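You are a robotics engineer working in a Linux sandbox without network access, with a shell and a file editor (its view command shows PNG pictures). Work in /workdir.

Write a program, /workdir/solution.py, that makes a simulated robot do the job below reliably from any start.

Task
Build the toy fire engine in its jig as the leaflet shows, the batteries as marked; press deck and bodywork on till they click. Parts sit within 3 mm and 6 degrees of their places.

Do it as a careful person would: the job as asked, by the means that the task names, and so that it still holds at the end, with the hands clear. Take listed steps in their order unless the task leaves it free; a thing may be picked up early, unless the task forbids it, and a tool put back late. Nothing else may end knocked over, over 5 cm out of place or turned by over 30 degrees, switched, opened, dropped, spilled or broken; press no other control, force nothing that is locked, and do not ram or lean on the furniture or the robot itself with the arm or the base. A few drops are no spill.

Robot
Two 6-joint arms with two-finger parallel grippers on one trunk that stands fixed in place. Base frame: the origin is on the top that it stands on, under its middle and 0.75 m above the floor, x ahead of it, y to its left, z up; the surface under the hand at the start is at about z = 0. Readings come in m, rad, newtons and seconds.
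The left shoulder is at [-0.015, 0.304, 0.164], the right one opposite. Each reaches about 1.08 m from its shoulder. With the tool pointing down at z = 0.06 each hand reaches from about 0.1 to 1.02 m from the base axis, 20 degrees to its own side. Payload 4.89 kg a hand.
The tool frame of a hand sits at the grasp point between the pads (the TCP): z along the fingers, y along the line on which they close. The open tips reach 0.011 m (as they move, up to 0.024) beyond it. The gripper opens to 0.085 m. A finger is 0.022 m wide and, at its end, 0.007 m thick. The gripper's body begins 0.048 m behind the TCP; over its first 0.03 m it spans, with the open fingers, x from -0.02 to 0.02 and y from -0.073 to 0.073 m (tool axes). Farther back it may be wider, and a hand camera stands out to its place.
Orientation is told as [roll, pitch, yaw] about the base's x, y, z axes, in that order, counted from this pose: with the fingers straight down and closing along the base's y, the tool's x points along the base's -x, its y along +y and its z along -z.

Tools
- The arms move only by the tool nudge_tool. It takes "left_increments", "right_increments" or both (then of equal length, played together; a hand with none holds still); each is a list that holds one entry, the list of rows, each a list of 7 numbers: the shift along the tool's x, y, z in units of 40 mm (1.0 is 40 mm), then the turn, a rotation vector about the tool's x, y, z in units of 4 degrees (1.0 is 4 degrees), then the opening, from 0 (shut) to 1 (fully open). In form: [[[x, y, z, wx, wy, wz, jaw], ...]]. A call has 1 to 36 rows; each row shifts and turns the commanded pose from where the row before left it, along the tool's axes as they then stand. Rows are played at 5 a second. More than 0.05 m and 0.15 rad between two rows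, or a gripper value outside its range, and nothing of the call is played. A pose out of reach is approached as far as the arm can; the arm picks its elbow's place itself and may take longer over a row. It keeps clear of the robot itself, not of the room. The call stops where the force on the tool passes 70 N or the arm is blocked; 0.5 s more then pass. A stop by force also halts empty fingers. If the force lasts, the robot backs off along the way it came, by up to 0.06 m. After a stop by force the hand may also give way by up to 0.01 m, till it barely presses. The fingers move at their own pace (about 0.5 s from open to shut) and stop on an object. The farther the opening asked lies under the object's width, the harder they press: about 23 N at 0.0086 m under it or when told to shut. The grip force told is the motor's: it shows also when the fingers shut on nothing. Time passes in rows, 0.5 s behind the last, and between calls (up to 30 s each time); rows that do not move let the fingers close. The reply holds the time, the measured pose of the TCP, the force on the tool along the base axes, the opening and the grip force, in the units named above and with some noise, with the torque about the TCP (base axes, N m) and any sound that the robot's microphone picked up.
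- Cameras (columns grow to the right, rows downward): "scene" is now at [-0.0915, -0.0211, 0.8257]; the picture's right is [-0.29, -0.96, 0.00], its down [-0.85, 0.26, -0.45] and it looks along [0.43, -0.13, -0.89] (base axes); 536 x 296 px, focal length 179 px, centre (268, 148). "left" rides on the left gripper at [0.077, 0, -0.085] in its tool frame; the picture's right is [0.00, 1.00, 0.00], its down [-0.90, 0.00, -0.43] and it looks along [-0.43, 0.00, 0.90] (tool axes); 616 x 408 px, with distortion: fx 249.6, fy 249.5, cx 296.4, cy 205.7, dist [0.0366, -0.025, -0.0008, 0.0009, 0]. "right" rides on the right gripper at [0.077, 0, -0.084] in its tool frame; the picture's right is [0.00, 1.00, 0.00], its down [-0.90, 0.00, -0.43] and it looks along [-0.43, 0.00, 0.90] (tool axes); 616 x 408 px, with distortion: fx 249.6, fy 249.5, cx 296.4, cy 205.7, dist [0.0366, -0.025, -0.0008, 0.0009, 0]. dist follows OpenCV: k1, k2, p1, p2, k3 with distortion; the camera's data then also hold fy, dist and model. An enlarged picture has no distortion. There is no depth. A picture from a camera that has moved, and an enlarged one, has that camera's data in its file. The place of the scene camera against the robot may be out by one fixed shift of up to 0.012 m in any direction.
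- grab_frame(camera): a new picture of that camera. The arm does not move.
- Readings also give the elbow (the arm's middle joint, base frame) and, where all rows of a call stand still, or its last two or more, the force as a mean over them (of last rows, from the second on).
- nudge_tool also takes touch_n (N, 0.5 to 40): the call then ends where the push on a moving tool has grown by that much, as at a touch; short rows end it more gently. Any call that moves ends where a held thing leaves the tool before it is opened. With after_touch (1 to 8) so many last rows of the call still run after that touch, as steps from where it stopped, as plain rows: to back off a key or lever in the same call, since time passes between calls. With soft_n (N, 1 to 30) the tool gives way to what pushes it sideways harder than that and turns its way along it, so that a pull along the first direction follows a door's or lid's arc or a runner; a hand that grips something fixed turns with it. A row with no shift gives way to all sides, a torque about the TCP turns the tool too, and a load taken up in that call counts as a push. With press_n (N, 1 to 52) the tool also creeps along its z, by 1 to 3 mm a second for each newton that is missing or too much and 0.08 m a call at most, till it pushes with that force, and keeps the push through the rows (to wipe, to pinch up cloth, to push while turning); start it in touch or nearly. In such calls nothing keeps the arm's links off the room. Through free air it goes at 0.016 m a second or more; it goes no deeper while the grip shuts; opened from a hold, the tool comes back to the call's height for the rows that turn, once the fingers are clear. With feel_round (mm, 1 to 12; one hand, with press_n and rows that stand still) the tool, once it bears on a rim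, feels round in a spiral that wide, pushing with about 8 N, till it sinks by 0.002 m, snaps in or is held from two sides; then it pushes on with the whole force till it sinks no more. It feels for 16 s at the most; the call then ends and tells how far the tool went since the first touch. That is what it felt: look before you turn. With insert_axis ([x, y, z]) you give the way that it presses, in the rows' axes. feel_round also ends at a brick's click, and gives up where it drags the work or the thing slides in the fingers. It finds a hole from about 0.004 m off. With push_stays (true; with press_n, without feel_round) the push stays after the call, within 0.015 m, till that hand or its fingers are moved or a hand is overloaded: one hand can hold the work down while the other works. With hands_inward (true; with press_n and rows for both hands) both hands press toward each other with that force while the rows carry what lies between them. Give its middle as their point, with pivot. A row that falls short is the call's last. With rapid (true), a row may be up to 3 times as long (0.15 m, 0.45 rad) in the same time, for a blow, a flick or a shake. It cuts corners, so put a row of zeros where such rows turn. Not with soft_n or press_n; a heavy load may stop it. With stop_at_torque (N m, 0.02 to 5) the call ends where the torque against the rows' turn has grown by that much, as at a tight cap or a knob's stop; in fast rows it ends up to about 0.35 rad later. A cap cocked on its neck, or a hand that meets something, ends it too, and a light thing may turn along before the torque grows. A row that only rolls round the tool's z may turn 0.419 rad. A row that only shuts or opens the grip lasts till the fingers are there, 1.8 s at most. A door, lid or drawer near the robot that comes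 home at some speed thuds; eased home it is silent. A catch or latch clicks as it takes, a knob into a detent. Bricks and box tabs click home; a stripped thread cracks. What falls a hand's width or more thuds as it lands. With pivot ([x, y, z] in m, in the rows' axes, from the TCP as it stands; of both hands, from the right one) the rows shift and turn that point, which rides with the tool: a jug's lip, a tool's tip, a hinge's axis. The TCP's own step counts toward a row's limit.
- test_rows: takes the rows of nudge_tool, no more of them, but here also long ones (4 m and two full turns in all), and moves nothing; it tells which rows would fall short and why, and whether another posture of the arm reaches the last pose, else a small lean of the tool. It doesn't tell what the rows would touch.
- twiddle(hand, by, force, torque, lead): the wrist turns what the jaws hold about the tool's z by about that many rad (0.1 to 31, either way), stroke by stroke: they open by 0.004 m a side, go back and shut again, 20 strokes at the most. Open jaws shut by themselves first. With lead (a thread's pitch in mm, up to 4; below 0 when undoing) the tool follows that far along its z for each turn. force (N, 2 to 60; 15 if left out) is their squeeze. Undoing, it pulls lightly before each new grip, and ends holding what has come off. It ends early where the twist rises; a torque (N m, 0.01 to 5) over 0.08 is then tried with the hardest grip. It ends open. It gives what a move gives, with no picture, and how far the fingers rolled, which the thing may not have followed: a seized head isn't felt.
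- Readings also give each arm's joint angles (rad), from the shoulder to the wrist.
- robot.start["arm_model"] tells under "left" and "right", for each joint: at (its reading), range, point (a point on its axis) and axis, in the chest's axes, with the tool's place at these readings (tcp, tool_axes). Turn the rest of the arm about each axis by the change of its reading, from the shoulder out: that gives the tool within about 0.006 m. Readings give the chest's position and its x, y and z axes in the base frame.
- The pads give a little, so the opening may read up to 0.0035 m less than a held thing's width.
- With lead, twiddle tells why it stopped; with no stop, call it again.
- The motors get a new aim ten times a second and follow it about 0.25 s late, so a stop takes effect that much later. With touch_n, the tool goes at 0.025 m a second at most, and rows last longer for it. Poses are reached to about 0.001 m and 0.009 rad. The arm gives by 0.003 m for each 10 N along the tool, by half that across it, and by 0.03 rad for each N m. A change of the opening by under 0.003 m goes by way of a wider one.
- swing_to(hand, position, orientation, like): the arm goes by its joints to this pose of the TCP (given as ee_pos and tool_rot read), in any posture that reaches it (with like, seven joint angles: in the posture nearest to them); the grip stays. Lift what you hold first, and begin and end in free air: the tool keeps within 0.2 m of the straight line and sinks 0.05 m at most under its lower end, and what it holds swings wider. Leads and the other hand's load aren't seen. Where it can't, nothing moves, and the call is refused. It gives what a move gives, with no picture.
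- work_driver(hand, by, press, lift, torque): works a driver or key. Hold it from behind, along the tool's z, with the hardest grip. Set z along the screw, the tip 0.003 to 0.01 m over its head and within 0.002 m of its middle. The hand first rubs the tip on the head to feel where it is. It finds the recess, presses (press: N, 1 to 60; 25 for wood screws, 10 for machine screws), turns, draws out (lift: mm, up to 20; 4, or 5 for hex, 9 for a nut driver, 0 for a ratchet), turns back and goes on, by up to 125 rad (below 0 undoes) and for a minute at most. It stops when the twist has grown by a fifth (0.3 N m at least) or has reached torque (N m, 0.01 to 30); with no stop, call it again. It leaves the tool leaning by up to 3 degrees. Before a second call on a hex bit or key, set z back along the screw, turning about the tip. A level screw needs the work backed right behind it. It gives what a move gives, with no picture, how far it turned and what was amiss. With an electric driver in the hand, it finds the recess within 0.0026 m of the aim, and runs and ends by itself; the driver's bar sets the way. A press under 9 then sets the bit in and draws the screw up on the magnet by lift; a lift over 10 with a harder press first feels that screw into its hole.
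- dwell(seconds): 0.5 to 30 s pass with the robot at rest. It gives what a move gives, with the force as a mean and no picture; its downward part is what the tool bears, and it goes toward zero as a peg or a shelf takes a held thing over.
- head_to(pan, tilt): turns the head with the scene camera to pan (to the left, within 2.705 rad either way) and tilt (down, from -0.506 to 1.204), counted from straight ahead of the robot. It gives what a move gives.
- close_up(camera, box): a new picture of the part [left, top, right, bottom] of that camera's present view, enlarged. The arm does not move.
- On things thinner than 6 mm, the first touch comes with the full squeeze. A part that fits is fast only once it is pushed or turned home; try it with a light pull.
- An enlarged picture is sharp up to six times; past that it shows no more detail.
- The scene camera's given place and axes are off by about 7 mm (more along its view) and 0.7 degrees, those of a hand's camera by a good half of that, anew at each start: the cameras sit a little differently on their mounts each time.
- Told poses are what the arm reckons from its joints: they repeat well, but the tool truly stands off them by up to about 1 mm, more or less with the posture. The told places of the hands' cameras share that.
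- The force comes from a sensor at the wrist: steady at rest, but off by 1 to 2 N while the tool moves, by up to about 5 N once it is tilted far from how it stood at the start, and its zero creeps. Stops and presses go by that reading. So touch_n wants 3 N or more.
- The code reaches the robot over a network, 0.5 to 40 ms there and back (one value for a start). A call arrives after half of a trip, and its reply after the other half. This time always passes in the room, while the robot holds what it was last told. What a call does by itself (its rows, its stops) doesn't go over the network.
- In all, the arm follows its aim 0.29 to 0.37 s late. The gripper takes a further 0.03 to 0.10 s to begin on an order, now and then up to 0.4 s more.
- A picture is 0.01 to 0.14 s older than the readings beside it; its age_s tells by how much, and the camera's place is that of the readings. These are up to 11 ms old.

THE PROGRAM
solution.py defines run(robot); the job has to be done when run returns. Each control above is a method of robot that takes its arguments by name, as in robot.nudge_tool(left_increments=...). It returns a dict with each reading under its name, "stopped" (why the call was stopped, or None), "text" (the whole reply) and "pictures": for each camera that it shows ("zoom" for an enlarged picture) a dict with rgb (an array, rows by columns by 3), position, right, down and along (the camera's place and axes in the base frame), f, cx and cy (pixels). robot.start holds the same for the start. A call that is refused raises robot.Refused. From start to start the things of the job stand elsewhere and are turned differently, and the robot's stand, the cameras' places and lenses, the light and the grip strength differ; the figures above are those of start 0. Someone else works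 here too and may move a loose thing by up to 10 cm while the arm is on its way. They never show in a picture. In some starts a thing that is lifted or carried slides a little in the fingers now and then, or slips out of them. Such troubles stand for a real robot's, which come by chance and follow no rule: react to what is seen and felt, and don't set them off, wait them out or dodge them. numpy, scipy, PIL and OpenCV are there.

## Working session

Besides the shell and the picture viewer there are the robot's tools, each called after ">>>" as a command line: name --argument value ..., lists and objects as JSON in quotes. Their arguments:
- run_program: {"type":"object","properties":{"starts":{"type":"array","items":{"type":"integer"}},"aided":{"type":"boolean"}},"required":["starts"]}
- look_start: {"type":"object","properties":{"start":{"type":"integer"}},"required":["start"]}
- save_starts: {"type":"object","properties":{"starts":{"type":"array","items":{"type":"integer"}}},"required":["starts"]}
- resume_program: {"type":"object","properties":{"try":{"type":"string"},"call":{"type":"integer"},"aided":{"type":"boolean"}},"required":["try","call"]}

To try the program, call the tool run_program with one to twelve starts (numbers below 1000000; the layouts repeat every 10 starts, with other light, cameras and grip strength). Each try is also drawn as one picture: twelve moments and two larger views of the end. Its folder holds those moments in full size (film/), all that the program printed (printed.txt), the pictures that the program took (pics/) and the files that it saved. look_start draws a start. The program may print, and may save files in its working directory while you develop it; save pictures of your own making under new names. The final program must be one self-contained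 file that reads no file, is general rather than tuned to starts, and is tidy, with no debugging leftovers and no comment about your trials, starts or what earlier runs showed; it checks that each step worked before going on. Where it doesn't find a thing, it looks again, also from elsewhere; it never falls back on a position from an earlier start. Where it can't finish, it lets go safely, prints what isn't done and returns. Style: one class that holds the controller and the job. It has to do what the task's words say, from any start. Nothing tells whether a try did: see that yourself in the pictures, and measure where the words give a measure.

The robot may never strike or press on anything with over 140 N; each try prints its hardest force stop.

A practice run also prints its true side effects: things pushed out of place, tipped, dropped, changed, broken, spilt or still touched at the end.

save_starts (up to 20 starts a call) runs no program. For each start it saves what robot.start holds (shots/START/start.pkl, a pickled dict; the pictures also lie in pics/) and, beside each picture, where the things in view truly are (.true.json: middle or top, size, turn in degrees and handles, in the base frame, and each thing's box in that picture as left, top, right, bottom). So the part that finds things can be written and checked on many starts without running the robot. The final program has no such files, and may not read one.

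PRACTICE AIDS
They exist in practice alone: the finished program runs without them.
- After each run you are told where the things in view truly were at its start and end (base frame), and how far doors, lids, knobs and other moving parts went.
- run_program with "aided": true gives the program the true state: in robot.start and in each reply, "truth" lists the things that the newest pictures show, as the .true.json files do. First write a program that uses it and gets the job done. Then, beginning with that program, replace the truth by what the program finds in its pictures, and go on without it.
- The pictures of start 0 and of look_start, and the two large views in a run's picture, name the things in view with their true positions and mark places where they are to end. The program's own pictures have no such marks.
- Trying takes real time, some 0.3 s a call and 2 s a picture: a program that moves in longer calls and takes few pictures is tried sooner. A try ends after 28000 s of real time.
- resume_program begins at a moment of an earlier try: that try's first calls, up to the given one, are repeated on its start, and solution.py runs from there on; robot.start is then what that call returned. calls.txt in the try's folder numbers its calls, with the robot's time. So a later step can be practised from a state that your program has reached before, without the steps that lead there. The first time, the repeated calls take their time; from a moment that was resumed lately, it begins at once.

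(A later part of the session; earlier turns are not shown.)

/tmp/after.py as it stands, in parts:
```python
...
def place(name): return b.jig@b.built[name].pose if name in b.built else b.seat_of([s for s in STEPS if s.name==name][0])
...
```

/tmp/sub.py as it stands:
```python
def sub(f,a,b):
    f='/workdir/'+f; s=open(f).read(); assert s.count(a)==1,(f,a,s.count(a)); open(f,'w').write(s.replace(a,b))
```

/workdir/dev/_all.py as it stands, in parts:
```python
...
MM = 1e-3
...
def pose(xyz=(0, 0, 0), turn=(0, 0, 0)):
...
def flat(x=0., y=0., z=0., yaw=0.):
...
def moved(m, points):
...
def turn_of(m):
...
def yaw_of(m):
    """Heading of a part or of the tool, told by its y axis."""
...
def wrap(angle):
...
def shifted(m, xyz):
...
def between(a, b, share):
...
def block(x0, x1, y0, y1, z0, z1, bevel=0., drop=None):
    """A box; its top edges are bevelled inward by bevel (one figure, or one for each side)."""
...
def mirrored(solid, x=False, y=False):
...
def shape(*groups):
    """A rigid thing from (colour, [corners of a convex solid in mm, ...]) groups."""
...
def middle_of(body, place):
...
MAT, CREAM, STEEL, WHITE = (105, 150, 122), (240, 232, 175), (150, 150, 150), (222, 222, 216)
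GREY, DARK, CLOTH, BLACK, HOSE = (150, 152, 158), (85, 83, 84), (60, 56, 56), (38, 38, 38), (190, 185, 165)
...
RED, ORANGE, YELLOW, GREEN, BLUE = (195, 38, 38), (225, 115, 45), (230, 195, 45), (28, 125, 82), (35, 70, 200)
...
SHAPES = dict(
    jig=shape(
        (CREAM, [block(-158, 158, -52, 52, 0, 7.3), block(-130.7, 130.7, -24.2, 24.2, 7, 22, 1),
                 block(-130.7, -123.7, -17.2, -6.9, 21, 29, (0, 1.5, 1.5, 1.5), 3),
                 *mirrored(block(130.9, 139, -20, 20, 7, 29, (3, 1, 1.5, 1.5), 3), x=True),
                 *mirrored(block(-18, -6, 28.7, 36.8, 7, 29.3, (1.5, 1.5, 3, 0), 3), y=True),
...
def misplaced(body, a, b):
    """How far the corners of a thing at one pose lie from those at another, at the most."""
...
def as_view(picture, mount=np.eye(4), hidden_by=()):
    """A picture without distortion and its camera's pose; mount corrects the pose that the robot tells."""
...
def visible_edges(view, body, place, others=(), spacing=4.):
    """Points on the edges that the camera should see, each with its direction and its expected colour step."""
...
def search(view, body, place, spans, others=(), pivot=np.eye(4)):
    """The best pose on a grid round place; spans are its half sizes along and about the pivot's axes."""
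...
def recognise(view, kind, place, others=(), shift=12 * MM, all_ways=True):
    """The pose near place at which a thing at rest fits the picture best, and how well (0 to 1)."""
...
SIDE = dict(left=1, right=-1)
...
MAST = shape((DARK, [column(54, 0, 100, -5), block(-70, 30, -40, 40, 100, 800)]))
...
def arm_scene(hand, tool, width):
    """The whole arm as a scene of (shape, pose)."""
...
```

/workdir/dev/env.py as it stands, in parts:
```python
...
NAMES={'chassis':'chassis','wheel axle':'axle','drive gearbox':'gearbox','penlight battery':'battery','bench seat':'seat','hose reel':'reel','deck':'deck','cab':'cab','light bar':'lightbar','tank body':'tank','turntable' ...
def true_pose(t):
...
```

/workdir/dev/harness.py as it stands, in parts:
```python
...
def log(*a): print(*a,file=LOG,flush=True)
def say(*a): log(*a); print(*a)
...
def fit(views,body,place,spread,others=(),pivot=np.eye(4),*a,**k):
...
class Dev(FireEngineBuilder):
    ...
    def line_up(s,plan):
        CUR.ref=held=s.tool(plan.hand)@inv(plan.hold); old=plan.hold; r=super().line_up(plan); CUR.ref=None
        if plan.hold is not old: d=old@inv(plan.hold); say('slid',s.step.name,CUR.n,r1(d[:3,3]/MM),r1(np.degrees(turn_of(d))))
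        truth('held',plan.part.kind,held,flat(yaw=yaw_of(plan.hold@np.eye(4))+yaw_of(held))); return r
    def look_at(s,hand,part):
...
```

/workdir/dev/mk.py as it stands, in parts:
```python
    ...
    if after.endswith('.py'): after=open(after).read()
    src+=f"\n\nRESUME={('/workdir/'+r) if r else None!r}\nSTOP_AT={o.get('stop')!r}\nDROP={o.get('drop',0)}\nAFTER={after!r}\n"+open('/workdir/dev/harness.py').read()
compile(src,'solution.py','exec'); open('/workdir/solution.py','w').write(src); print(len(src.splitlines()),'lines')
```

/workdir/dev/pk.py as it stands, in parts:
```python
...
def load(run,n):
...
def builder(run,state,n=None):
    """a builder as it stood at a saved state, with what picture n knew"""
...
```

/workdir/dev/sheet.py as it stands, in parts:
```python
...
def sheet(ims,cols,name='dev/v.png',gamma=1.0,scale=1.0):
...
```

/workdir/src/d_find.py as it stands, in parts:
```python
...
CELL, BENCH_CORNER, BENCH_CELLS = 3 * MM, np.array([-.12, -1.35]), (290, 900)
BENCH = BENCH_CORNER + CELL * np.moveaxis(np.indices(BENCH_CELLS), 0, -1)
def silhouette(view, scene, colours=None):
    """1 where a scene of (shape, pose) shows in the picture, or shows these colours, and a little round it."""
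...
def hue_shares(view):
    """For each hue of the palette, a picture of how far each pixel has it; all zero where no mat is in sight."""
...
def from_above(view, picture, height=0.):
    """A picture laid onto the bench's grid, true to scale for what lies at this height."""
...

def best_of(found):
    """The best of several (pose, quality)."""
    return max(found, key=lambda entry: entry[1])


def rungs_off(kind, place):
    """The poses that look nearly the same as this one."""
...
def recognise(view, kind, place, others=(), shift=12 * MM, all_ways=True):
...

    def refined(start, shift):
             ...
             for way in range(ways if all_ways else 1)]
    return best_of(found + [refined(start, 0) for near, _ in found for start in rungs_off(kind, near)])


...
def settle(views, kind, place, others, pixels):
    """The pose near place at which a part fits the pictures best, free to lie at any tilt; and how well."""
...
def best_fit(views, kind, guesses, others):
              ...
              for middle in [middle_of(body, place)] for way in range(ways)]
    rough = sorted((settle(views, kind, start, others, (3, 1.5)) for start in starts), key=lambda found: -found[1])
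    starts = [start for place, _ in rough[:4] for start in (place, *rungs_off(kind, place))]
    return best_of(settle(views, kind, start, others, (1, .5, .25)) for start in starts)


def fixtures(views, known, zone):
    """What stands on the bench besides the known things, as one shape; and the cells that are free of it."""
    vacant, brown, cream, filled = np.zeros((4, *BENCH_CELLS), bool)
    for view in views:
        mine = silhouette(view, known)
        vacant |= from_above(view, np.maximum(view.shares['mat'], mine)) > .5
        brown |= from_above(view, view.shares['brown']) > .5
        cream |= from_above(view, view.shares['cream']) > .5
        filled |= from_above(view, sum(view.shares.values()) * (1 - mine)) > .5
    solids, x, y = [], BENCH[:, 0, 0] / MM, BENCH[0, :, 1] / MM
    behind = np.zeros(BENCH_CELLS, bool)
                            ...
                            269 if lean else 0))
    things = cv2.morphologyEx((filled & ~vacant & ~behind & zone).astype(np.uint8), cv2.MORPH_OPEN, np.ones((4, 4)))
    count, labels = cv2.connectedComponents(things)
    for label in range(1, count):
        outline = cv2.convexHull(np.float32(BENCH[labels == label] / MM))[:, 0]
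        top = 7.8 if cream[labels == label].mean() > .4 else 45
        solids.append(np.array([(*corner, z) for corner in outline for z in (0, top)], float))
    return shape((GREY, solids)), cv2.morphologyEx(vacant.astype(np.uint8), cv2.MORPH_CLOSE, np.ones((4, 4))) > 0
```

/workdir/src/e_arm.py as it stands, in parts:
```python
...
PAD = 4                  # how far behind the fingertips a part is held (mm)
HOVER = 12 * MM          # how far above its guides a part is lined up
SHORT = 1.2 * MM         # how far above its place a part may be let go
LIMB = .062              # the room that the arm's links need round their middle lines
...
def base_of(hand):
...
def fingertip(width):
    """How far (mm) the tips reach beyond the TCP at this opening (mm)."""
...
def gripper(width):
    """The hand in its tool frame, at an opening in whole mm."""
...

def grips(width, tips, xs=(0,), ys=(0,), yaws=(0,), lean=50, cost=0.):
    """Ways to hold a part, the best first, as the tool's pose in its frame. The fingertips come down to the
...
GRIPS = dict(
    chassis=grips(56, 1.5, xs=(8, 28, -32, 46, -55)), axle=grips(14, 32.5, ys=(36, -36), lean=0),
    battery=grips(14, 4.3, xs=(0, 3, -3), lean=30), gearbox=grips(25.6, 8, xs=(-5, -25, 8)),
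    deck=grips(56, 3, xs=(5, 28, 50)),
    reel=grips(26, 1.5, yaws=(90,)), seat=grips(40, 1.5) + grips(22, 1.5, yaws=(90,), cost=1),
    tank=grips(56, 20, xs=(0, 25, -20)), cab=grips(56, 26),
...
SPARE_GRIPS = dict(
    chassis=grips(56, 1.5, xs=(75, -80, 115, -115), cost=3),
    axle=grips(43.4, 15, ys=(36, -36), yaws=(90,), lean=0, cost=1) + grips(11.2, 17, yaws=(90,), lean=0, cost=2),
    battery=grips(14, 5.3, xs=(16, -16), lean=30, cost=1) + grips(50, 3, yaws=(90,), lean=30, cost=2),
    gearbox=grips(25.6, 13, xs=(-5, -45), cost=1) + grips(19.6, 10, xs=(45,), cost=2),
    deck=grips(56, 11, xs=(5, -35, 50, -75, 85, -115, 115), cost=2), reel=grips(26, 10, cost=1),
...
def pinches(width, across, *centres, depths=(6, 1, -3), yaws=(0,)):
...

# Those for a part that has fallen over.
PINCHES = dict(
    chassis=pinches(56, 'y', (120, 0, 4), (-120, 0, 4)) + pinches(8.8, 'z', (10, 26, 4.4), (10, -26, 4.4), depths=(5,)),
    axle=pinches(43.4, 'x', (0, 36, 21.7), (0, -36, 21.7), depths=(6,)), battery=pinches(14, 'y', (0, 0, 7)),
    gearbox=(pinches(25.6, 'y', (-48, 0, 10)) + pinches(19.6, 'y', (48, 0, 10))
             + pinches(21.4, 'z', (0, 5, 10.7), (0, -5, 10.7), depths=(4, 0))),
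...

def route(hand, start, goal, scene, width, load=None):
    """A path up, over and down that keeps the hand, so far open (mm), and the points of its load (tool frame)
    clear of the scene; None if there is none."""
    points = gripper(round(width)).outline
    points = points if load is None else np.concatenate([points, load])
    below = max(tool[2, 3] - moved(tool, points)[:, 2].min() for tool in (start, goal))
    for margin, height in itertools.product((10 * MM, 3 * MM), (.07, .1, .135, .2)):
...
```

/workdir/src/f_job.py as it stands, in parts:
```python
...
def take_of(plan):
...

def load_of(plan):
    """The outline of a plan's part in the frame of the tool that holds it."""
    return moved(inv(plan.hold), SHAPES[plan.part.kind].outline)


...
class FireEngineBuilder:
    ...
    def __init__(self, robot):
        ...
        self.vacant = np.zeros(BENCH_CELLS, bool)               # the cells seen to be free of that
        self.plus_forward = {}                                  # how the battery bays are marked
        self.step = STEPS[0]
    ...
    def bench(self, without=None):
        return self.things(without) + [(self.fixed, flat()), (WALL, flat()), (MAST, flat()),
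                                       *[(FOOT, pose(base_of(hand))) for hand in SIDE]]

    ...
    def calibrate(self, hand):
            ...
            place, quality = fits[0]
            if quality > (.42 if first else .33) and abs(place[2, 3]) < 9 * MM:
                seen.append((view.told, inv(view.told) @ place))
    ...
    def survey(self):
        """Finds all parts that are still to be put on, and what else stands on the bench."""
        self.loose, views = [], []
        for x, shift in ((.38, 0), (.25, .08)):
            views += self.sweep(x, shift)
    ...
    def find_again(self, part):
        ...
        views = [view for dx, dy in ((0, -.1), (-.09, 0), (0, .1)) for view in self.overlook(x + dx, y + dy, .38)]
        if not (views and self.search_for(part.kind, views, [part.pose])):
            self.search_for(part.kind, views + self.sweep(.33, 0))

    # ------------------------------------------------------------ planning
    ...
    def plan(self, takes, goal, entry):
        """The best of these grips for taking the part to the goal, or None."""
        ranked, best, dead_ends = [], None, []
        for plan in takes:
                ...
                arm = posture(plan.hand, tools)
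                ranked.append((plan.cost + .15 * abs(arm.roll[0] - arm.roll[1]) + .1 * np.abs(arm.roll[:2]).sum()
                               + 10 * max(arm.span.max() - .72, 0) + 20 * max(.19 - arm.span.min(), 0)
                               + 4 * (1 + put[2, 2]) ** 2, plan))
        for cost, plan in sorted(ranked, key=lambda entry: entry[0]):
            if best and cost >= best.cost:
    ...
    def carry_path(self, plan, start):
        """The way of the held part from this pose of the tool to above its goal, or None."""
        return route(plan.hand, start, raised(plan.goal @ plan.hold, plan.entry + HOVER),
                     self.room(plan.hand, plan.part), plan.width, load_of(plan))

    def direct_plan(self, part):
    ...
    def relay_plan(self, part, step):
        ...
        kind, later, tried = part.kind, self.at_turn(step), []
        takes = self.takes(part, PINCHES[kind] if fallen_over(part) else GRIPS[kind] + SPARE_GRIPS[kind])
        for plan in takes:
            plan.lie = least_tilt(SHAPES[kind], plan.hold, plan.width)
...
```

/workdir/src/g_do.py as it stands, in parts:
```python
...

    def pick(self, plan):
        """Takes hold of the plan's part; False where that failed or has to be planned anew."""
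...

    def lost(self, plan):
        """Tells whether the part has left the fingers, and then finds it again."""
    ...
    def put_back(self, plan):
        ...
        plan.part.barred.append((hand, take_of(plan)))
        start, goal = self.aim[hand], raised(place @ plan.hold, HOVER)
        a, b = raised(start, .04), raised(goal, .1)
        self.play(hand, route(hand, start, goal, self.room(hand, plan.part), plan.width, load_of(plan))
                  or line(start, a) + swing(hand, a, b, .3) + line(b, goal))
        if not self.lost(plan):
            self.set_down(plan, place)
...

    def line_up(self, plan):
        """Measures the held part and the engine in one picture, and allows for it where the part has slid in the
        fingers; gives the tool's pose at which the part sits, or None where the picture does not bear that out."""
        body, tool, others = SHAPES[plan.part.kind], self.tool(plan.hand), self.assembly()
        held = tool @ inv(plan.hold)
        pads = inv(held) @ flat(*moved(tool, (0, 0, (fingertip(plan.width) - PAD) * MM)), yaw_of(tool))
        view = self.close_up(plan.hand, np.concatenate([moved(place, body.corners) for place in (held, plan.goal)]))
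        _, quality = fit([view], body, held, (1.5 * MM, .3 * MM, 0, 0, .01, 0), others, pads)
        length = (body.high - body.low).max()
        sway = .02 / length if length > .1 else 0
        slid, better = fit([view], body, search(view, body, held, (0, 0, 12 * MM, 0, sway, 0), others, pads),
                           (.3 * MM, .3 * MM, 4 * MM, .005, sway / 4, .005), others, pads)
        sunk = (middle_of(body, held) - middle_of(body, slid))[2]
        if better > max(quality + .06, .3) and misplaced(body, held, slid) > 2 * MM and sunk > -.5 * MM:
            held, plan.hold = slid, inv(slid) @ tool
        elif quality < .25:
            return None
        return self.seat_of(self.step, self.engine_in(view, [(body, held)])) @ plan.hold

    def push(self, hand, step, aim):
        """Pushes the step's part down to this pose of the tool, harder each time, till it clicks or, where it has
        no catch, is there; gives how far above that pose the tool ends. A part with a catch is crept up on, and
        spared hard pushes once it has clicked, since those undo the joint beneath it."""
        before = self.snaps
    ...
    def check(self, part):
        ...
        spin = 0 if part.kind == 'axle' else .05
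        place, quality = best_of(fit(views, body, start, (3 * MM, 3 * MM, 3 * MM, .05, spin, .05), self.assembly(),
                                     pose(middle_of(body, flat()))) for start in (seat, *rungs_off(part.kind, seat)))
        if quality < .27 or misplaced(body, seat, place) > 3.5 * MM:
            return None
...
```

View /workdir/dev/v.png

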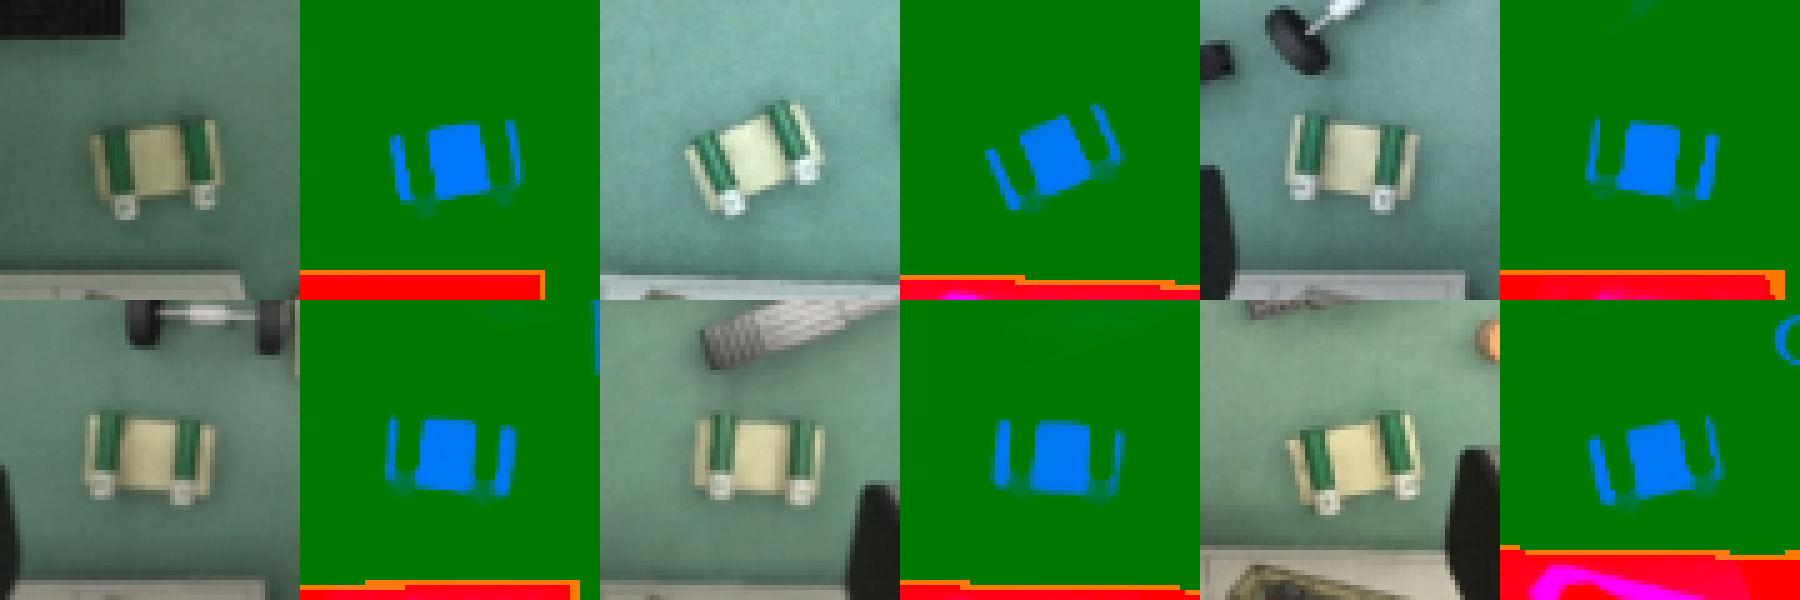

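```bash
cd /workdir && cat > /tmp/e2.py <<'EOF'
from sub import sub
# 1 mount gate
sub('src/f_job.py',"abs(place[2, 3]) < 9 * MM:","abs(place[2, 3]) < 25 * MM:")
# 5 rests
sub('src/d_find.py','''    vacant, brown, cream, filled = np.zeros((4, *BENCH_CELLS), bool)
    for view in views:
        mine = silhouette(view, known)
        vacant |= from_above(view, np.maximum(view.shares['mat'], mine)) > .5
        brown |= from_above(view, view.shares['brown']) > .5
        cream |= from_above(view, view.shares['cream']) > .5
        filled |= from_above(view, sum(view.shares.values()) * (1 - mine)) > .5
''','''    bare, vacant, brown, cream, filled = np.zeros((5, *BENCH_CELLS), bool)
    for view in views:
        mine = silhouette(view, known)
        bare |= from_above(view, view.shares['mat']) > .5
        vacant |= from_above(view, np.maximum(view.shares['mat'], mine)) > .5
        brown |= from_above(view, view.shares['brown']) > .5
        cream |= from_above(view, view.shares['cream'] * (1 - silhouette(view, known, (CREAM, YELLOW, HOSE)))) > .5
        filled |= from_above(view, sum(view.shares.values()) * (1 - mine)) > .5
    rests = swelled(swelled(cream & ~bare, cv2.MORPH_CLOSE, 9), cv2.MORPH_OPEN, 7)
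    vacant &= ~rests
''')
sub('src/d_find.py','''    things = cv2.morphologyEx((filled & ~vacant & ~behind & zone).astype(np.uint8), cv2.MORPH_OPEN, np.ones((4, 4)))
    count, labels = cv2.connectedComponents(things)
''','''    things = swelled((filled | rests) & ~vacant & ~behind & zone, cv2.MORPH_OPEN, 4)
    count, labels = cv2.connectedComponents(things.astype(np.uint8))
''')
sub('src/d_find.py',"7.8 if cream[labels","7.8 if rests[labels")
sub('src/d_find.py',"    return shape((GREY, solids)), cv2.morphologyEx(vacant.astype(np.uint8), cv2.MORPH_CLOSE, np.ones((4, 4))) > 0",
"    return shape((GREY, solids)), swelled(vacant, cv2.MORPH_CLOSE, 4)")
sub('src/d_find.py','''def fixtures(views''','''def swelled(cells, how, size):
    return cv2.morphologyEx(cells.astype(np.uint8), how, np.ones((size, size))) > 0


def fixtures(views''')
s=open('/workdir/src/d_find.py').read().replace('swelled(','smoothed('); open('/workdir/src/d_find.py','w').write(s)
EOF
PYTHONPATH=/tmp python /tmp/e2.py; export OMP_NUM_THREADS=1; cat > /tmp/t5.py <<'EOF'
exec(open('/workdir/dev/pk.py').read())
def frame(run,n):
    d=load(run,n); b=FireEngineBuilder(Record(start=d.now))
    robot=[l for a in SIDE for l in arm_scene(a,b.tool(a),b.width(a))]+[(MAST,flat())]
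    v=as_view(d.pic,d.mount,robot); v.shares=hue_shares(v); d.view=v; return d
ims=[]
for run in sys.argv[1:]:
    st=sorted(glob.glob(f'/workdir/runs/{run}/state_*.pkl'))[0]; b=builder(run,int(st[-7:-4]))
    ns=[int(l.split()[0]) for l in open(f'/workdir/runs/{run}/log.txt') if 'grab_frame' in l and int(l.split()[0])<=int(st[-7:-4])][-5:]
    V=[frame(run,n).view for n in ns]; fx,vac=fixtures(V,b.things(),b.zone())
    im=np.zeros((*BENCH_CELLS,3)); W=np.zeros(BENCH_CELLS)+1e-30
    for v in V:
        w=from_above(v,np.ones(v.rgb.shape[:2]))*np.exp(-(norm(BENCH-v.camera[:2,3],axis=-1)/.05)**2/2); W+=w
        im+=w[...,None]*np.dstack([from_above(v,v.rgb[...,k]) for k in range(3)])
    im=(im/W[...,None]).astype(np.uint8)
    for so in fx.solids:
        h=so.corners[:,2].max()
        if h<.1: cv2.polylines(im,[cv2.convexHull(np.round((so.corners[:,:2]-BENCH_CORNER)[:,::-1]/CELL).astype(np.int32))],True,(255,0,255) if h<.01 else (255,0,0),1)
    j=int((b.jig[1,3]-BENCH_CORNER[1])/CELL); ims.append(np.ascontiguousarray(im[10:270,max(j-220,0):max(j-220,0)+440]))
sheet(ims,4,name='/workdir/dev/v.png')
EOF
python /tmp/t5.py 019_start11{1,2,3,4,5,7,8} 014_start{0,3,6,9,7}
```

```text
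(no output)
```

View /workdir/dev/v.png

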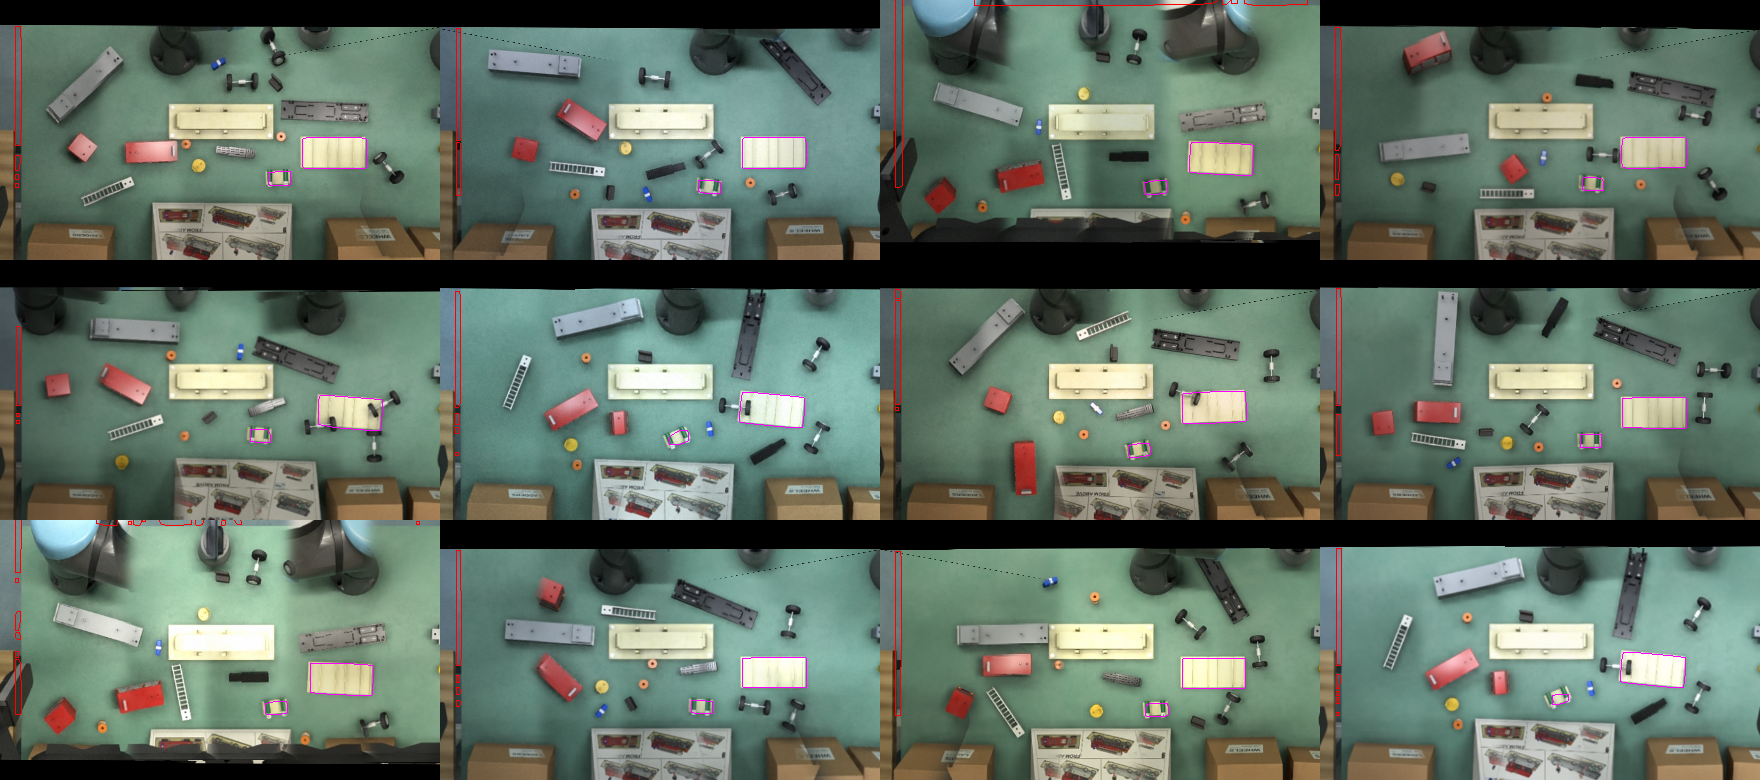

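```bash
cd /workdir && export OMP_NUM_THREADS=1 OPENBLAS_NUM_THREADS=1; cat > /tmp/t6.py <<'EOF'
exec(open('/workdir/dev/pk.py').read())
import re
out=[]
runs=sorted(glob.glob('/workdir/runs/01[49]*'))[int(sys.argv[1])::2]
for r in runs:
    run=r.split('/')[-1]; L=open(r+'/log.txt').read().split('\n'); last=None
    for i,l in enumerate(L):
        if 'PICK' in l: kind=l.split()[1]; want=True; continue
        m=re.match(r'   rec (\d+) (\w+)',l)
        if m and want and m[2]==kind:
            want=False
            if kind in('axle','reel'): continue
            d=load(run,int(m[1])); T=[t for t in d.truth if NAMES.get(t['name'])==kind and t['tilt']<3]
            P=[p for p in d.loose if p.kind==kind]
            if not T or not P: continue
            p,t=min(itertools.product(P,T),key=lambda e:norm(e[0].pose[:2,3]-d.tool[:2,3])+5*norm(e[0].pose[:2,3]-e[1]['centre'][:2]))
            if norm(p.pose[:2,3]-t['centre'][:2])>.045 or (run,kind)==last and kind=='ladder' and int(m[1])>440: continue
            last=(run,kind)
            others=d.engine+[(SHAPES[q.kind],q.pose) for q in d.loose if q is not p]
            got=[]; _b=best_of
            def best_of(f): got.extend(f); return _b(got)
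            recognise(d.view,kind,flat(*t['centre'][:2],p.pose[2,3],yaw_of(p.pose)),others); best_of=_b
            tp=true_pose(t)[1]
            out.append((run,int(m[1]),kind,[(q,visible_edges(d.view,SHAPES[kind],pl,others).weight.sum(),norm(pl[:2,3]-tp[:2,3])/MM,np.degrees(wrap(yaw_of(pl)-yaw_of(tp)))) for pl,q in got]))
pickle.dump(out,open(f'/tmp/t6_{sys.argv[1]}.pkl','wb'))
EOF
(python /tmp/t6.py 0 & python /tmp/t6.py 1; wait); cat > /tmp/t7.py <<'EOF'
import pickle,numpy as np
O=sum((pickle.load(open(f'/tmp/t6_{k}.pkl','rb')) for k in (0,1)),[])
for kind in sorted({o[2] for o in O}):
    per=180 if kind=='lightbar' else 360
    for name,key in (('q',lambda q,n:q),('ev.15',lambda q,n:(q-.15)*n),('ev.3',lambda q,n:(q-.3)*n)):
        M=[]
        for run,n,k,F in O:
            if k!=kind: continue
            ok=[key(q,a) for q,a,d,y in F if d<4 and abs((y+per/2)%per-per/2)<8]; bad=[key(q,a) for q,a,d,y in F if d>6 or abs((y+per/2)%per-per/2)>14]
            if ok and bad: M.append((round((max(ok)-max(bad))/abs(max(ok)),2),run[2:3]+run[9:],n))
            elif not ok: M.append((-9,run[2:3]+run[9:],n))
        M.sort(); print(kind,name,len(M),'median',M[len(M)//2][0] if M else None,M[:4])
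EOF
python /tmp/t7.py
```

```text
cab q 12 median 0.06 [(0.04, '40', 340), (0.04, '46', 329), (0.04, '9112', 365), (0.05, '43', 332)]
cab ev.15 12 median 0.06 [(np.float64(0.02), '40', 340), (np.float64(0.05), '43', 332), (np.float64(0.05), '46', 329), (np.float64(0.05), '9112', 365)]
cab ev.3 12 median 0.09 [(np.float64(0.04), '40', 340), (np.float64(0.07), '43', 332), (np.float64(0.07), '46', 329), (np.float64(0.07), '9112', 365)]
chassis q 17 median 0.43 [(0.38, '45', 55), (0.39, '9111', 67), (0.4, '49', 52), (0.4, '9118', 59)]
chassis ev.15 17 median 0.71 [(np.float64(0.47), '49', 52), (np.float64(0.56), '41', 80), (np.float64(0.6), '9111', 67), (np.float64(0.65), '40', 50)]
chassis ev.3 17 median 1.22 [(np.float64(0.83), '49', 52), (np.float64(0.89), '9111', 67), (np.float64(0.92), '49', 65), (np.float64(1.02), '41', 80)]
deck q 19 median 0.22 [(0.15, '41', 223), (0.15, '41', 266), (0.16, '9118', 249), (0.17, '40', 212)]
deck ev.15 19 median 0.31 [(np.float64(0.23), '9117', 51), (np.float64(0.23), '9118', 219), (np.float64(0.25), '47', 50), (np.float64(0.25), '9112', 253)]
deck ev.3 19 median 0.47 [(np.float64(0.4), '41', 223), (np.float64(0.4), '41', 266), (np.float64(0.41), '40', 212), (np.float64(0.42), '9117', 51)]
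gearbox q 16 median 0.39 [(0.28, '47', 266), (0.28, '9117', 330), (0.31, '44', 186), (0.33, '9114', 174)]
gearbox ev.15 16 median 0.51 [(np.float64(0.37), '9117', 330), (np.float64(0.38), '47', 266), (np.float64(0.43), '44', 186), (np.float64(0.45), '9112', 231)]
gearbox ev.3 16 median 0.75 [(np.float64(0.6), '9117', 330), (np.float64(0.64), '47', 266), (np.float64(0.71), '9112', 231), (np.float64(0.72), '40', 190)]
ladder q 18 median 0.09 [(0.0, '46', 390), (-0.0, '9118', 56), (0.0, '9118', 433), (0.01, '46', 38)]
ladder ev.15 18 median 0.14 [(np.float64(0.04), '9118', 433), (np.float64(0.05), '9118', 439), (np.float64(0.09), '9118', 56), (np.float64(0.1), '46', 390)]
ladder ev.3 18 median 0.2 [(np.float64(0.08), '9118', 433), (np.float64(0.09), '9118', 56), (np.float64(0.09), '9118', 439), (np.float64(0.11), '46', 390)]
lightbar q 13 median 0.89 [(0.66, '9111', 54), (0.72, '41', 54), (0.73, '43', 372), (0.76, '9118', 411)]
lightbar ev.15 13 median 1.32 [(np.float64(1.09), '9118', 411), (np.float64(1.18), '9111', 54), (np.float64(1.23), '43', 372), (np.float64(1.27), '41', 54)]
lightbar ev.3 13 median 2.49 [(np.float64(2.07), '9118', 411), (np.float64(2.28), '9112', 410), (np.float64(2.3), '40', 380), (np.float64(2.31), '47', 458)]
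seat q 15 median 0.46 [(0.3, '43', 289), (0.32, '9118', 318), (0.39, '40', 272), (0.39, '9112', 320)]
seat ev.15 15 median 0.56 [(np.float64(0.49), '40', 272), (np.float64(0.51), '47', 374), (np.float64(0.52), '9118', 318), (np.float64(0.53), '9115', 376)]
seat ev.3 15 median 1.21 [(np.float64(0.84), '40', 272), (np.float64(0.87), '47', 374), (np.float64(0.89), '9112', 320), (np.float64(0.9), '9117', 421)]
tank q 13 median 0.23 [(0.15, '46', 307), (0.17, '9115', 431), (0.19, '44', 304), (0.19, '9114', 314)]
tank ev.15 13 median 0.28 [(np.float64(0.23), '43', 310), (np.float64(0.24), '9117', 443), (np.float64(0.25), '9112', 342), (np.float64(0.26), '49', 294)]
tank ev.3 13 median 0.38 [(np.float64(0.34), '9117', 443), (np.float64(0.36), '44', 304), (np.float64(0.36), '46', 307), (np.float64(0.36), '9114', 314)]
turntable q 14 median 0.19 [(0.09, '43', 352), (0.13, '47', 434), (0.15, '9117', 492), (0.16, '44', 345)]
turntable ev.15 14 median 0.25 [(np.float64(0.11), '43', 352), (np.float64(0.16), '47', 434), (np.float64(0.18), '9117', 492), (np.float64(0.2), '47', 437)]
turntable ev.3 14 median 0.42 [(np.float64(0.2), '43', 352), (np.float64(0.26), '47', 434), (np.float64(0.29), '9117', 492), (np.float64(0.32), '47', 437)]
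```

```bash
cd /workdir && cat > /tmp/e3.py <<'EOF'
from sub import sub
sub('src/d_find.py','''def best_of(found):
    """The best of several (pose, quality)."""
    return max(found, key=lambda entry: entry[1])
''','''def ranked(found, views, body, others):
    """Several (pose, quality) of a thing, first the one that accounts for the most edges in the pictures."""
    def evidence(place, quality):
        amount = sum(visible_edges(view, body, place, others).weight.sum() for view in views)
        return quality + max(quality - .3, 0) * amount

    return sorted(found, key=lambda entry: -evidence(*entry))
''')
sub('src/d_find.py','''    return best_of(found + [refined(start, 0) for near, _ in found for start in rungs_off(kind, near)])
''','''    found += [refined(start, 0) for near, _ in found for start in rungs_off(kind, near)]
    return ranked(found, [view], body, others)[0]
''')
sub('src/d_find.py','''    rough = sorted((settle(views, kind, start, others, (3, 1.5)) for start in starts), key=lambda found: -found[1])
''','''    rough = ranked([settle(views, kind, start, others, (3, 1.5)) for start in starts], views, body, others)
''')
sub('src/d_find.py','''    return best_of(settle(views, kind, start, others, (1, .5, .25)) for start in starts)
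''','''    return ranked([settle(views, kind, start, others, (1, .5, .25)) for start in starts], views, body, others)[0]
''')
sub('src/g_do.py','''        place, quality = best_of(fit(views, body, start, (3 * MM, 3 * MM, 3 * MM, .05, spin, .05), self.assembly(),
                                     pose(middle_of(body, flat()))) for start in (seat, *rungs_off(part.kind, seat)))
''','''        found = [fit(views, body, start, (3 * MM, 3 * MM, 3 * MM, .05, spin, .05), self.assembly(),
                     pose(middle_of(body, flat()))) for start in (seat, *rungs_off(part.kind, seat))]
        place, quality = ranked(found, views, body, self.assembly())[0]
''')
sub('src/f_job.py','''        ranked, best, dead_ends = [], None, []''','''        choice, best, dead_ends = [], None, []''')
sub('src/f_job.py','''                ranked.append((plan.cost''','''                choice.append((plan.cost''')
sub('src/f_job.py','''in sorted(ranked, key''','''in sorted(choice, key''')
# bumps, barred
sub('src/e_arm.py','''def grips(width''','''def under_tips(width):
    """What the fingertips have come down on, in the tool frame, at this opening (mm)."""
    tip = fingertip(width)
    return shape((GREY, mirrored(block(-11, 11, width / 2, width / 2 + 7.5, tip, tip + 9), y=True)))


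def grips(width''')
sub('src/f_job.py','''        self.plus_forward = {}  ''','''        self.bumps = []                                         # what the fingers met on their way to this part
        self.plus_forward = {}  ''')
sub('src/f_job.py','''        return self.things(without) + [(self.fixed, flat()), (WALL, flat()), (MAST, flat()),
                                       *[(FOOT, pose(base_of(hand))) for hand in SIDE]]''','''        return [*self.things(without), *self.bumps, *[(body, flat()) for body in (self.fixed, WALL, MAST)],
                *[(FOOT, pose(base_of(hand))) for hand in SIDE]]''')
sub('src/f_job.py','''        self.loose, views = [], []
''','''        self.loose, self.bumps, views = [], [], []
''')
sub('src/f_job.py','''        if not (views and self.search_for(part.kind, views, [part.pose])):
            self.search_for(part.kind, views + self.sweep(.33, 0))
''','''        if (views and self.search_for(part.kind, views, [part.pose])
                or self.search_for(part.kind, views + self.sweep(.33, 0))):
            if misplaced(SHAPES[part.kind], part.pose, shifted(part.pose, (self.loose[-1].pose - part.pose)[:3, 3])) < 3 * MM:
                self.loose[-1].barred = part.barred
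            else:
                self.bumps = []
''')
sub('src/f_job.py','''            if misplaced(SHAPES[part.kind], part.pose, shifted(part.pose, (self.loose[-1].pose - part.pose)[:3, 3])) < 3 * MM:
''','''            if norm((self.loose[-1].pose - part.pose)[:3, 3]) < 3 * MM:
''')
s=open('/workdir/src/g_do.py').read()
a=s.index('    def pick(self'); b=s.index('    def lost(self')
s=s[:a]+'''    def grasp(self, plan):
        """Comes down on the part from above it and shuts the fingers; tells whether they hold it."""
        hand, take = plan.hand, take_of(plan)
        top = moved(plan.part.pose, SHAPES[plan.part.kind].corners)[:, 2].max()
        tips = moved(take, gripper(round(plan.opening)).corners)[:, 2].min()
        near = backed(take, plan.rise - .01)
        above = line(self.aim[hand], near) + line(near, backed(take, top + .01 - tips))
        if not self.reaches(hand, above + [take]):
            return False
        if self.play(hand, above) or self.move(hand, take, touch_n=4, still=1):
            self.bumps.append((under_tips(plan.opening), self.tool(hand)))
        else:
            self.set_jaw(hand, plan.width + 3)
            self.set_jaw(hand, plan.width - 10)
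            if self.holds(plan):
                off = inv(take) @ self.tool(hand)
                plan.hold, self.bumps = plan.hold @ pose(off[:3, 3] * (1, 0, 1), turn_of(off) * (0, 1, 0)), []
                return True
            self.set_jaw(hand, plan.opening)
        self.move(hand, near)
        return False

    def pick(self, plan):
        """Takes hold of the plan's part; False where that failed or has to be planned anew."""
        hand, part, expected = plan.hand, plan.part, take_of(plan)
        if not (self.calibrate(hand) and self.travel(hand, backed(expected, plan.rise), plan.opening)):
            part.barred.append((hand, expected))
            return False
        seen = self.look_at(hand, part)
        as_planned = seen and norm(turn_of(inv(expected) @ take_of(plan))) < .3 and self.pick_room(plan)
        if as_planned and self.grasp(plan):
            return True
        part.barred.append((hand, take_of(plan) if as_planned else expected))
        if not seen or len(part.barred) % 3 == 0:
            self.find_again(part)
        return False

'''+s[b:]
a=s.index('    def line_up(self'); b=s.index('    def push(self')
s=s[:a]+'''    def line_up(self, plan):
        """Measures the held part and the engine in one picture, and allows for it where the part has shifted or
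        slid in the fingers; gives the tool's pose at which the part sits, or None where the picture is unclear."""
        body, tool, others = SHAPES[plan.part.kind], self.tool(plan.hand), self.assembly()
        held, sway = tool @ inv(plan.hold), sway_of(plan.part.kind)
        pads = inv(held) @ flat(*moved(tool, (0, 0, (fingertip(plan.width) - PAD) * MM)), yaw_of(tool))
        view = self.close_up(plan.hand, np.concatenate([moved(place, body.corners) for place in (held, plan.goal)]))
        level, quality = fit([view], body, held, (1.5 * MM, .3 * MM, 0, 0, .01, 0), others, pads)
        starts = [search(view, body, held @ pads @ pose(turn=(0, pitch, 0)) @ inv(pads),
                         (0, 0, 12 * MM, 0, sway / 3, 0), others, pads) for pitch in {-.7 * sway, 0, .7 * sway}]
        slid, better = ranked([fit([view], body, start, (.3 * MM, .3 * MM, 4 * MM, .005, sway / 8, .005), others, pads)
                               for start in starts], [view], body, others)[0]
        sunk = (middle_of(body, held) - middle_of(body, slid))[2]
        if better > max(quality + .06, .3) and misplaced(body, held, slid) > 2 * MM and sunk > -MM:
            held = slid
        elif quality > .25:
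            held = between(held, level, np.clip(norm((level - held)[:3, 3]) / MM - .8, 0, 1))
        else:
            return None
        plan.hold = inv(held) @ tool
        return self.seat_of(self.step, self.engine_in(view, [(body, held)])) @ plan.hold

'''+s[b:]
open('/workdir/src/g_do.py','w').write(s)
# droop
sub('src/e_arm.py','''HOVER = 12 * MM          # how far above its guides a part is lined up
''','')
sub('src/f_job.py','''def load_of(plan):
    """The outline of a plan's part in the frame of the tool that holds it."""
    return moved(inv(plan.hold), SHAPES[plan.part.kind].outline)
''','''def sway_of(kind):
    """How far a long part may tip in the fingers (rad)."""
    return .2 * (np.ptp(SHAPES[kind].corners[:, 0]) > .1)


def sag_of(kind):
    """How far a part may come to hang below where it is meant to, by sliding and tipping in the fingers."""
    return 14 * MM + .8 * sway_of(kind) * np.ptp(SHAPES[kind].corners[:, 0]) / 2


def load_of(plan):
    """The outline of a plan's part in the frame of the tool that holds it."""
    return moved(inv(plan.hold), SHAPES[plan.part.kind].outline)
''')
sub('src/f_job.py','''        return route(plan.hand, start, raised(plan.goal @ plan.hold, plan.entry + HOVER),
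                     self.room(plan.hand, plan.part), plan.width, load_of(plan))
''','''        sag = sag_of(plan.part.kind)
        return route(plan.hand, start, raised(plan.goal @ plan.hold, plan.entry + sag),
                     self.room(plan.hand, plan.part), plan.width, load_of(plan), sag)
''')
sub('src/g_do.py','''        start, goal = self.aim[hand], raised(place @ plan.hold, HOVER)
''','''        start, goal = self.aim[hand], raised(place @ plan.hold, sag_of(plan.part.kind))
''')
sub('src/g_do.py','''        self.play(hand, route(hand, start, goal, self.room(hand, plan.part), plan.width, load_of(plan))
                  or line(start, a) + swing(hand, a, b, .3) + line(b, goal))
''','''        self.play(hand, self.carry_path(Record(**dict(vars(plan), goal=place, entry=0)), start)
                  or line(start, a) + swing(hand, a, b, .3) + line(b, goal))
''')
sub('src/e_arm.py','''def route(hand, start, goal, scene, width, load=None):
    """A path up, over and down that keeps the hand, so far open (mm), and the points of its load (tool frame)
    clear of the scene; None if there is none."""
    points = gripper(round(width)).outline
    points = points if load is None else np.concatenate([points, load])
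''','''def route(hand, start, goal, scene, width, load=None, sag=0.):
    """A path up, over and down that keeps the hand, so far open (mm), and the points of its load (tool frame),
    which may sag so far, clear of the scene; None if there is none."""
    points = gripper(round(width)).outline
    points = points if load is None else np.concatenate([points, load, load - sag * goal[2, :3]])
''')
# wider choice of grips
sub('src/f_job.py','''        takes = self.takes(part, PINCHES[kind] if fallen_over(part) else GRIPS[kind] + SPARE_GRIPS[kind])
''','''        takes = self.takes(part, PINCHES[kind] + ([] if fallen_over(part) else GRIPS[kind] + SPARE_GRIPS[kind]))
''')
sub('src/e_arm.py','''    axle=pinches(43.4, 'x', (0, 36, 21.7), (0, -36, 21.7), depths=(6,)), battery=pinches(14, 'y', (0, 0, 7)),
''','''    axle=(pinches(43.4, 'x', (0, 36, 21.7), (0, -36, 21.7), depths=(6,))
          + pinches(14, 'y', (0, 36, 21.7), (0, -36, 21.7), depths=(-11,))),
    battery=pinches(14, 'y', (0, 0, 7)),
''')
sub('src/e_arm.py',"# Those for a part that has fallen over.","# Those for a part that has fallen over, or that lies out of reach of the others.")
sub('dev/harness.py',"""        if plan.hold is not old: d=old@inv(plan.hold); say(""","""        d=old@inv(plan.hold)
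        if norm(d-np.eye(4))>5e-4: say(""")
EOF
PYTHONPATH=/tmp python /tmp/e3.py; export OMP_NUM_THREADS=1 OPENBLAS_NUM_THREADS=1; python dev/mk.py dev; grep -n "HOVER\|best_of" src/*.py dev/harness.py; cat > /tmp/t2.py <<'EOF'
exec(open('/workdir/dev/pk.py').read())
b=builder('019_start111',156,176); b.bumps=[]
p=b.lying('axle')[0]; t0=time.time(); pl=b.relay_plan(p,b.step); print(time.time()-t0, pl and (pl.hand,pl.width,take_of(pl).round(3),pl.goal.round(3)))
EOF
python /tmp/t2.py; cat dev/s4.py | head -30; cat dev/w.py
```

```text
1969 lines
7.351684808731079 ('right', 14, array([[ 0.44 , -0.876, -0.2  ,  0.076],
       [-0.793, -0.483,  0.372, -0.063],
       [-0.423, -0.005, -0.906,  0.054],
       [ 0.   ,  0.   ,  0.   ,  1.   ]]), array([[-0.5  , -0.866,  0.   ,  0.216],
       [ 0.866, -0.5  ,  0.   , -0.006],
       [ 0.   ,  0.   ,  1.   ,  0.   ],
       [ 0.   ,  0.   ,  0.   ,  1.   ]]))
exec(open('/workdir/dev/w.py').read())
for L in map(int,sys.argv[1:] or range(10)):
    t0=time.time(); r=simulate(world(L)); print(L,'%.0fs'%(time.time()-t0),*r,flush=True)
exec(open('/workdir/dev/env.py').read())
def world(L):
    fx,bare,tr,jig=pickle.load(open(f'/workdir/dev/world{L}.pkl','rb'))
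    b=FireEngineBuilder(Record(start={h+k:[0,0,0] for h in SIDE for k in('_ee_pos','_tool_rot')})); b.jig=flat(*jig[:2,3],0,yaw_of(jig))
    b.fixed=shape((GREY,[s.corners/MM for s in fx.solids if abs(s.corners[:,2].max()-.045)>1e-4]))
    for (k,_,_),W in tr.items():
        if not any(p.kind==k and norm(p.pose[:2,3]-W[:2,3])<.01 for p in b.loose): b.loose.append(Record(kind=k,pose=W,barred=[],sure=True))
    b.active='right' if jig[1,3]<0 else 'left'; b.mount={b.active:flat()}; b.plus_forward={'left battery':True,'right battery':False}
    b.vacant=cv2.morphologyEx((bare|footprint(b.things())).astype(np.uint8),cv2.MORPH_CLOSE,np.ones((9,9)))>0
    return b
def tag(pl):
    lean=np.degrees(np.arccos(-take_of(pl)[2,2]))
    return f"{pl.hand[0].upper()}{pl.cost:.1f}"+(f"/{lean:.0f}d" if lean>1 else '')+(f"/g{pl.room/MM:.0f}" if pl.room<.005 else '')
def simulate(b):
    out=[]; ok=True
    def relay(p,st):
        pl=b.relay_plan(p,st)
        if pl: out.append(f"[{p.kind[:3]}>{tag(pl)}]"); p.pose=pl.goal; b.active=pl.hand; b.mount[pl.hand]=flat()
        else: out.append(f"[{p.kind[:3]}>none]")
        return pl
    for p in b.loose:
        st=[s for s in STEPS if s.kind==p.kind][0]
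        if not b.at_turn(st).direct_plan(p): relay(p,st)
    for st in STEPS:
        b.step=st; P=[p for p in b.loose if p.kind==st.kind]
        opts=[pl for p in P for pl in [b.direct_plan(p)] if pl]
        if not opts:
            for p in P:
                if relay(p,st): opts=[pl for pl in [b.direct_plan(p)] if pl]; break
        if opts:
            pl=min(opts,key=lambda o:o.cost); p=pl.part; b.active=pl.hand; b.mount[pl.hand]=flat(); out.append(st.kind[:3]+':'+tag(pl))
        else: p=P[0]; out.append(f"{st.kind[:3]}:NONE{np.round(p.pose[:2,3],2)}"); ok=False
        b.loose=[q for q in b.loose if q is not p]; b.built[st.name]=Record(kind=st.kind,pose=b.seat_of(st,flat()))
    return ok,' '.join(out)
```

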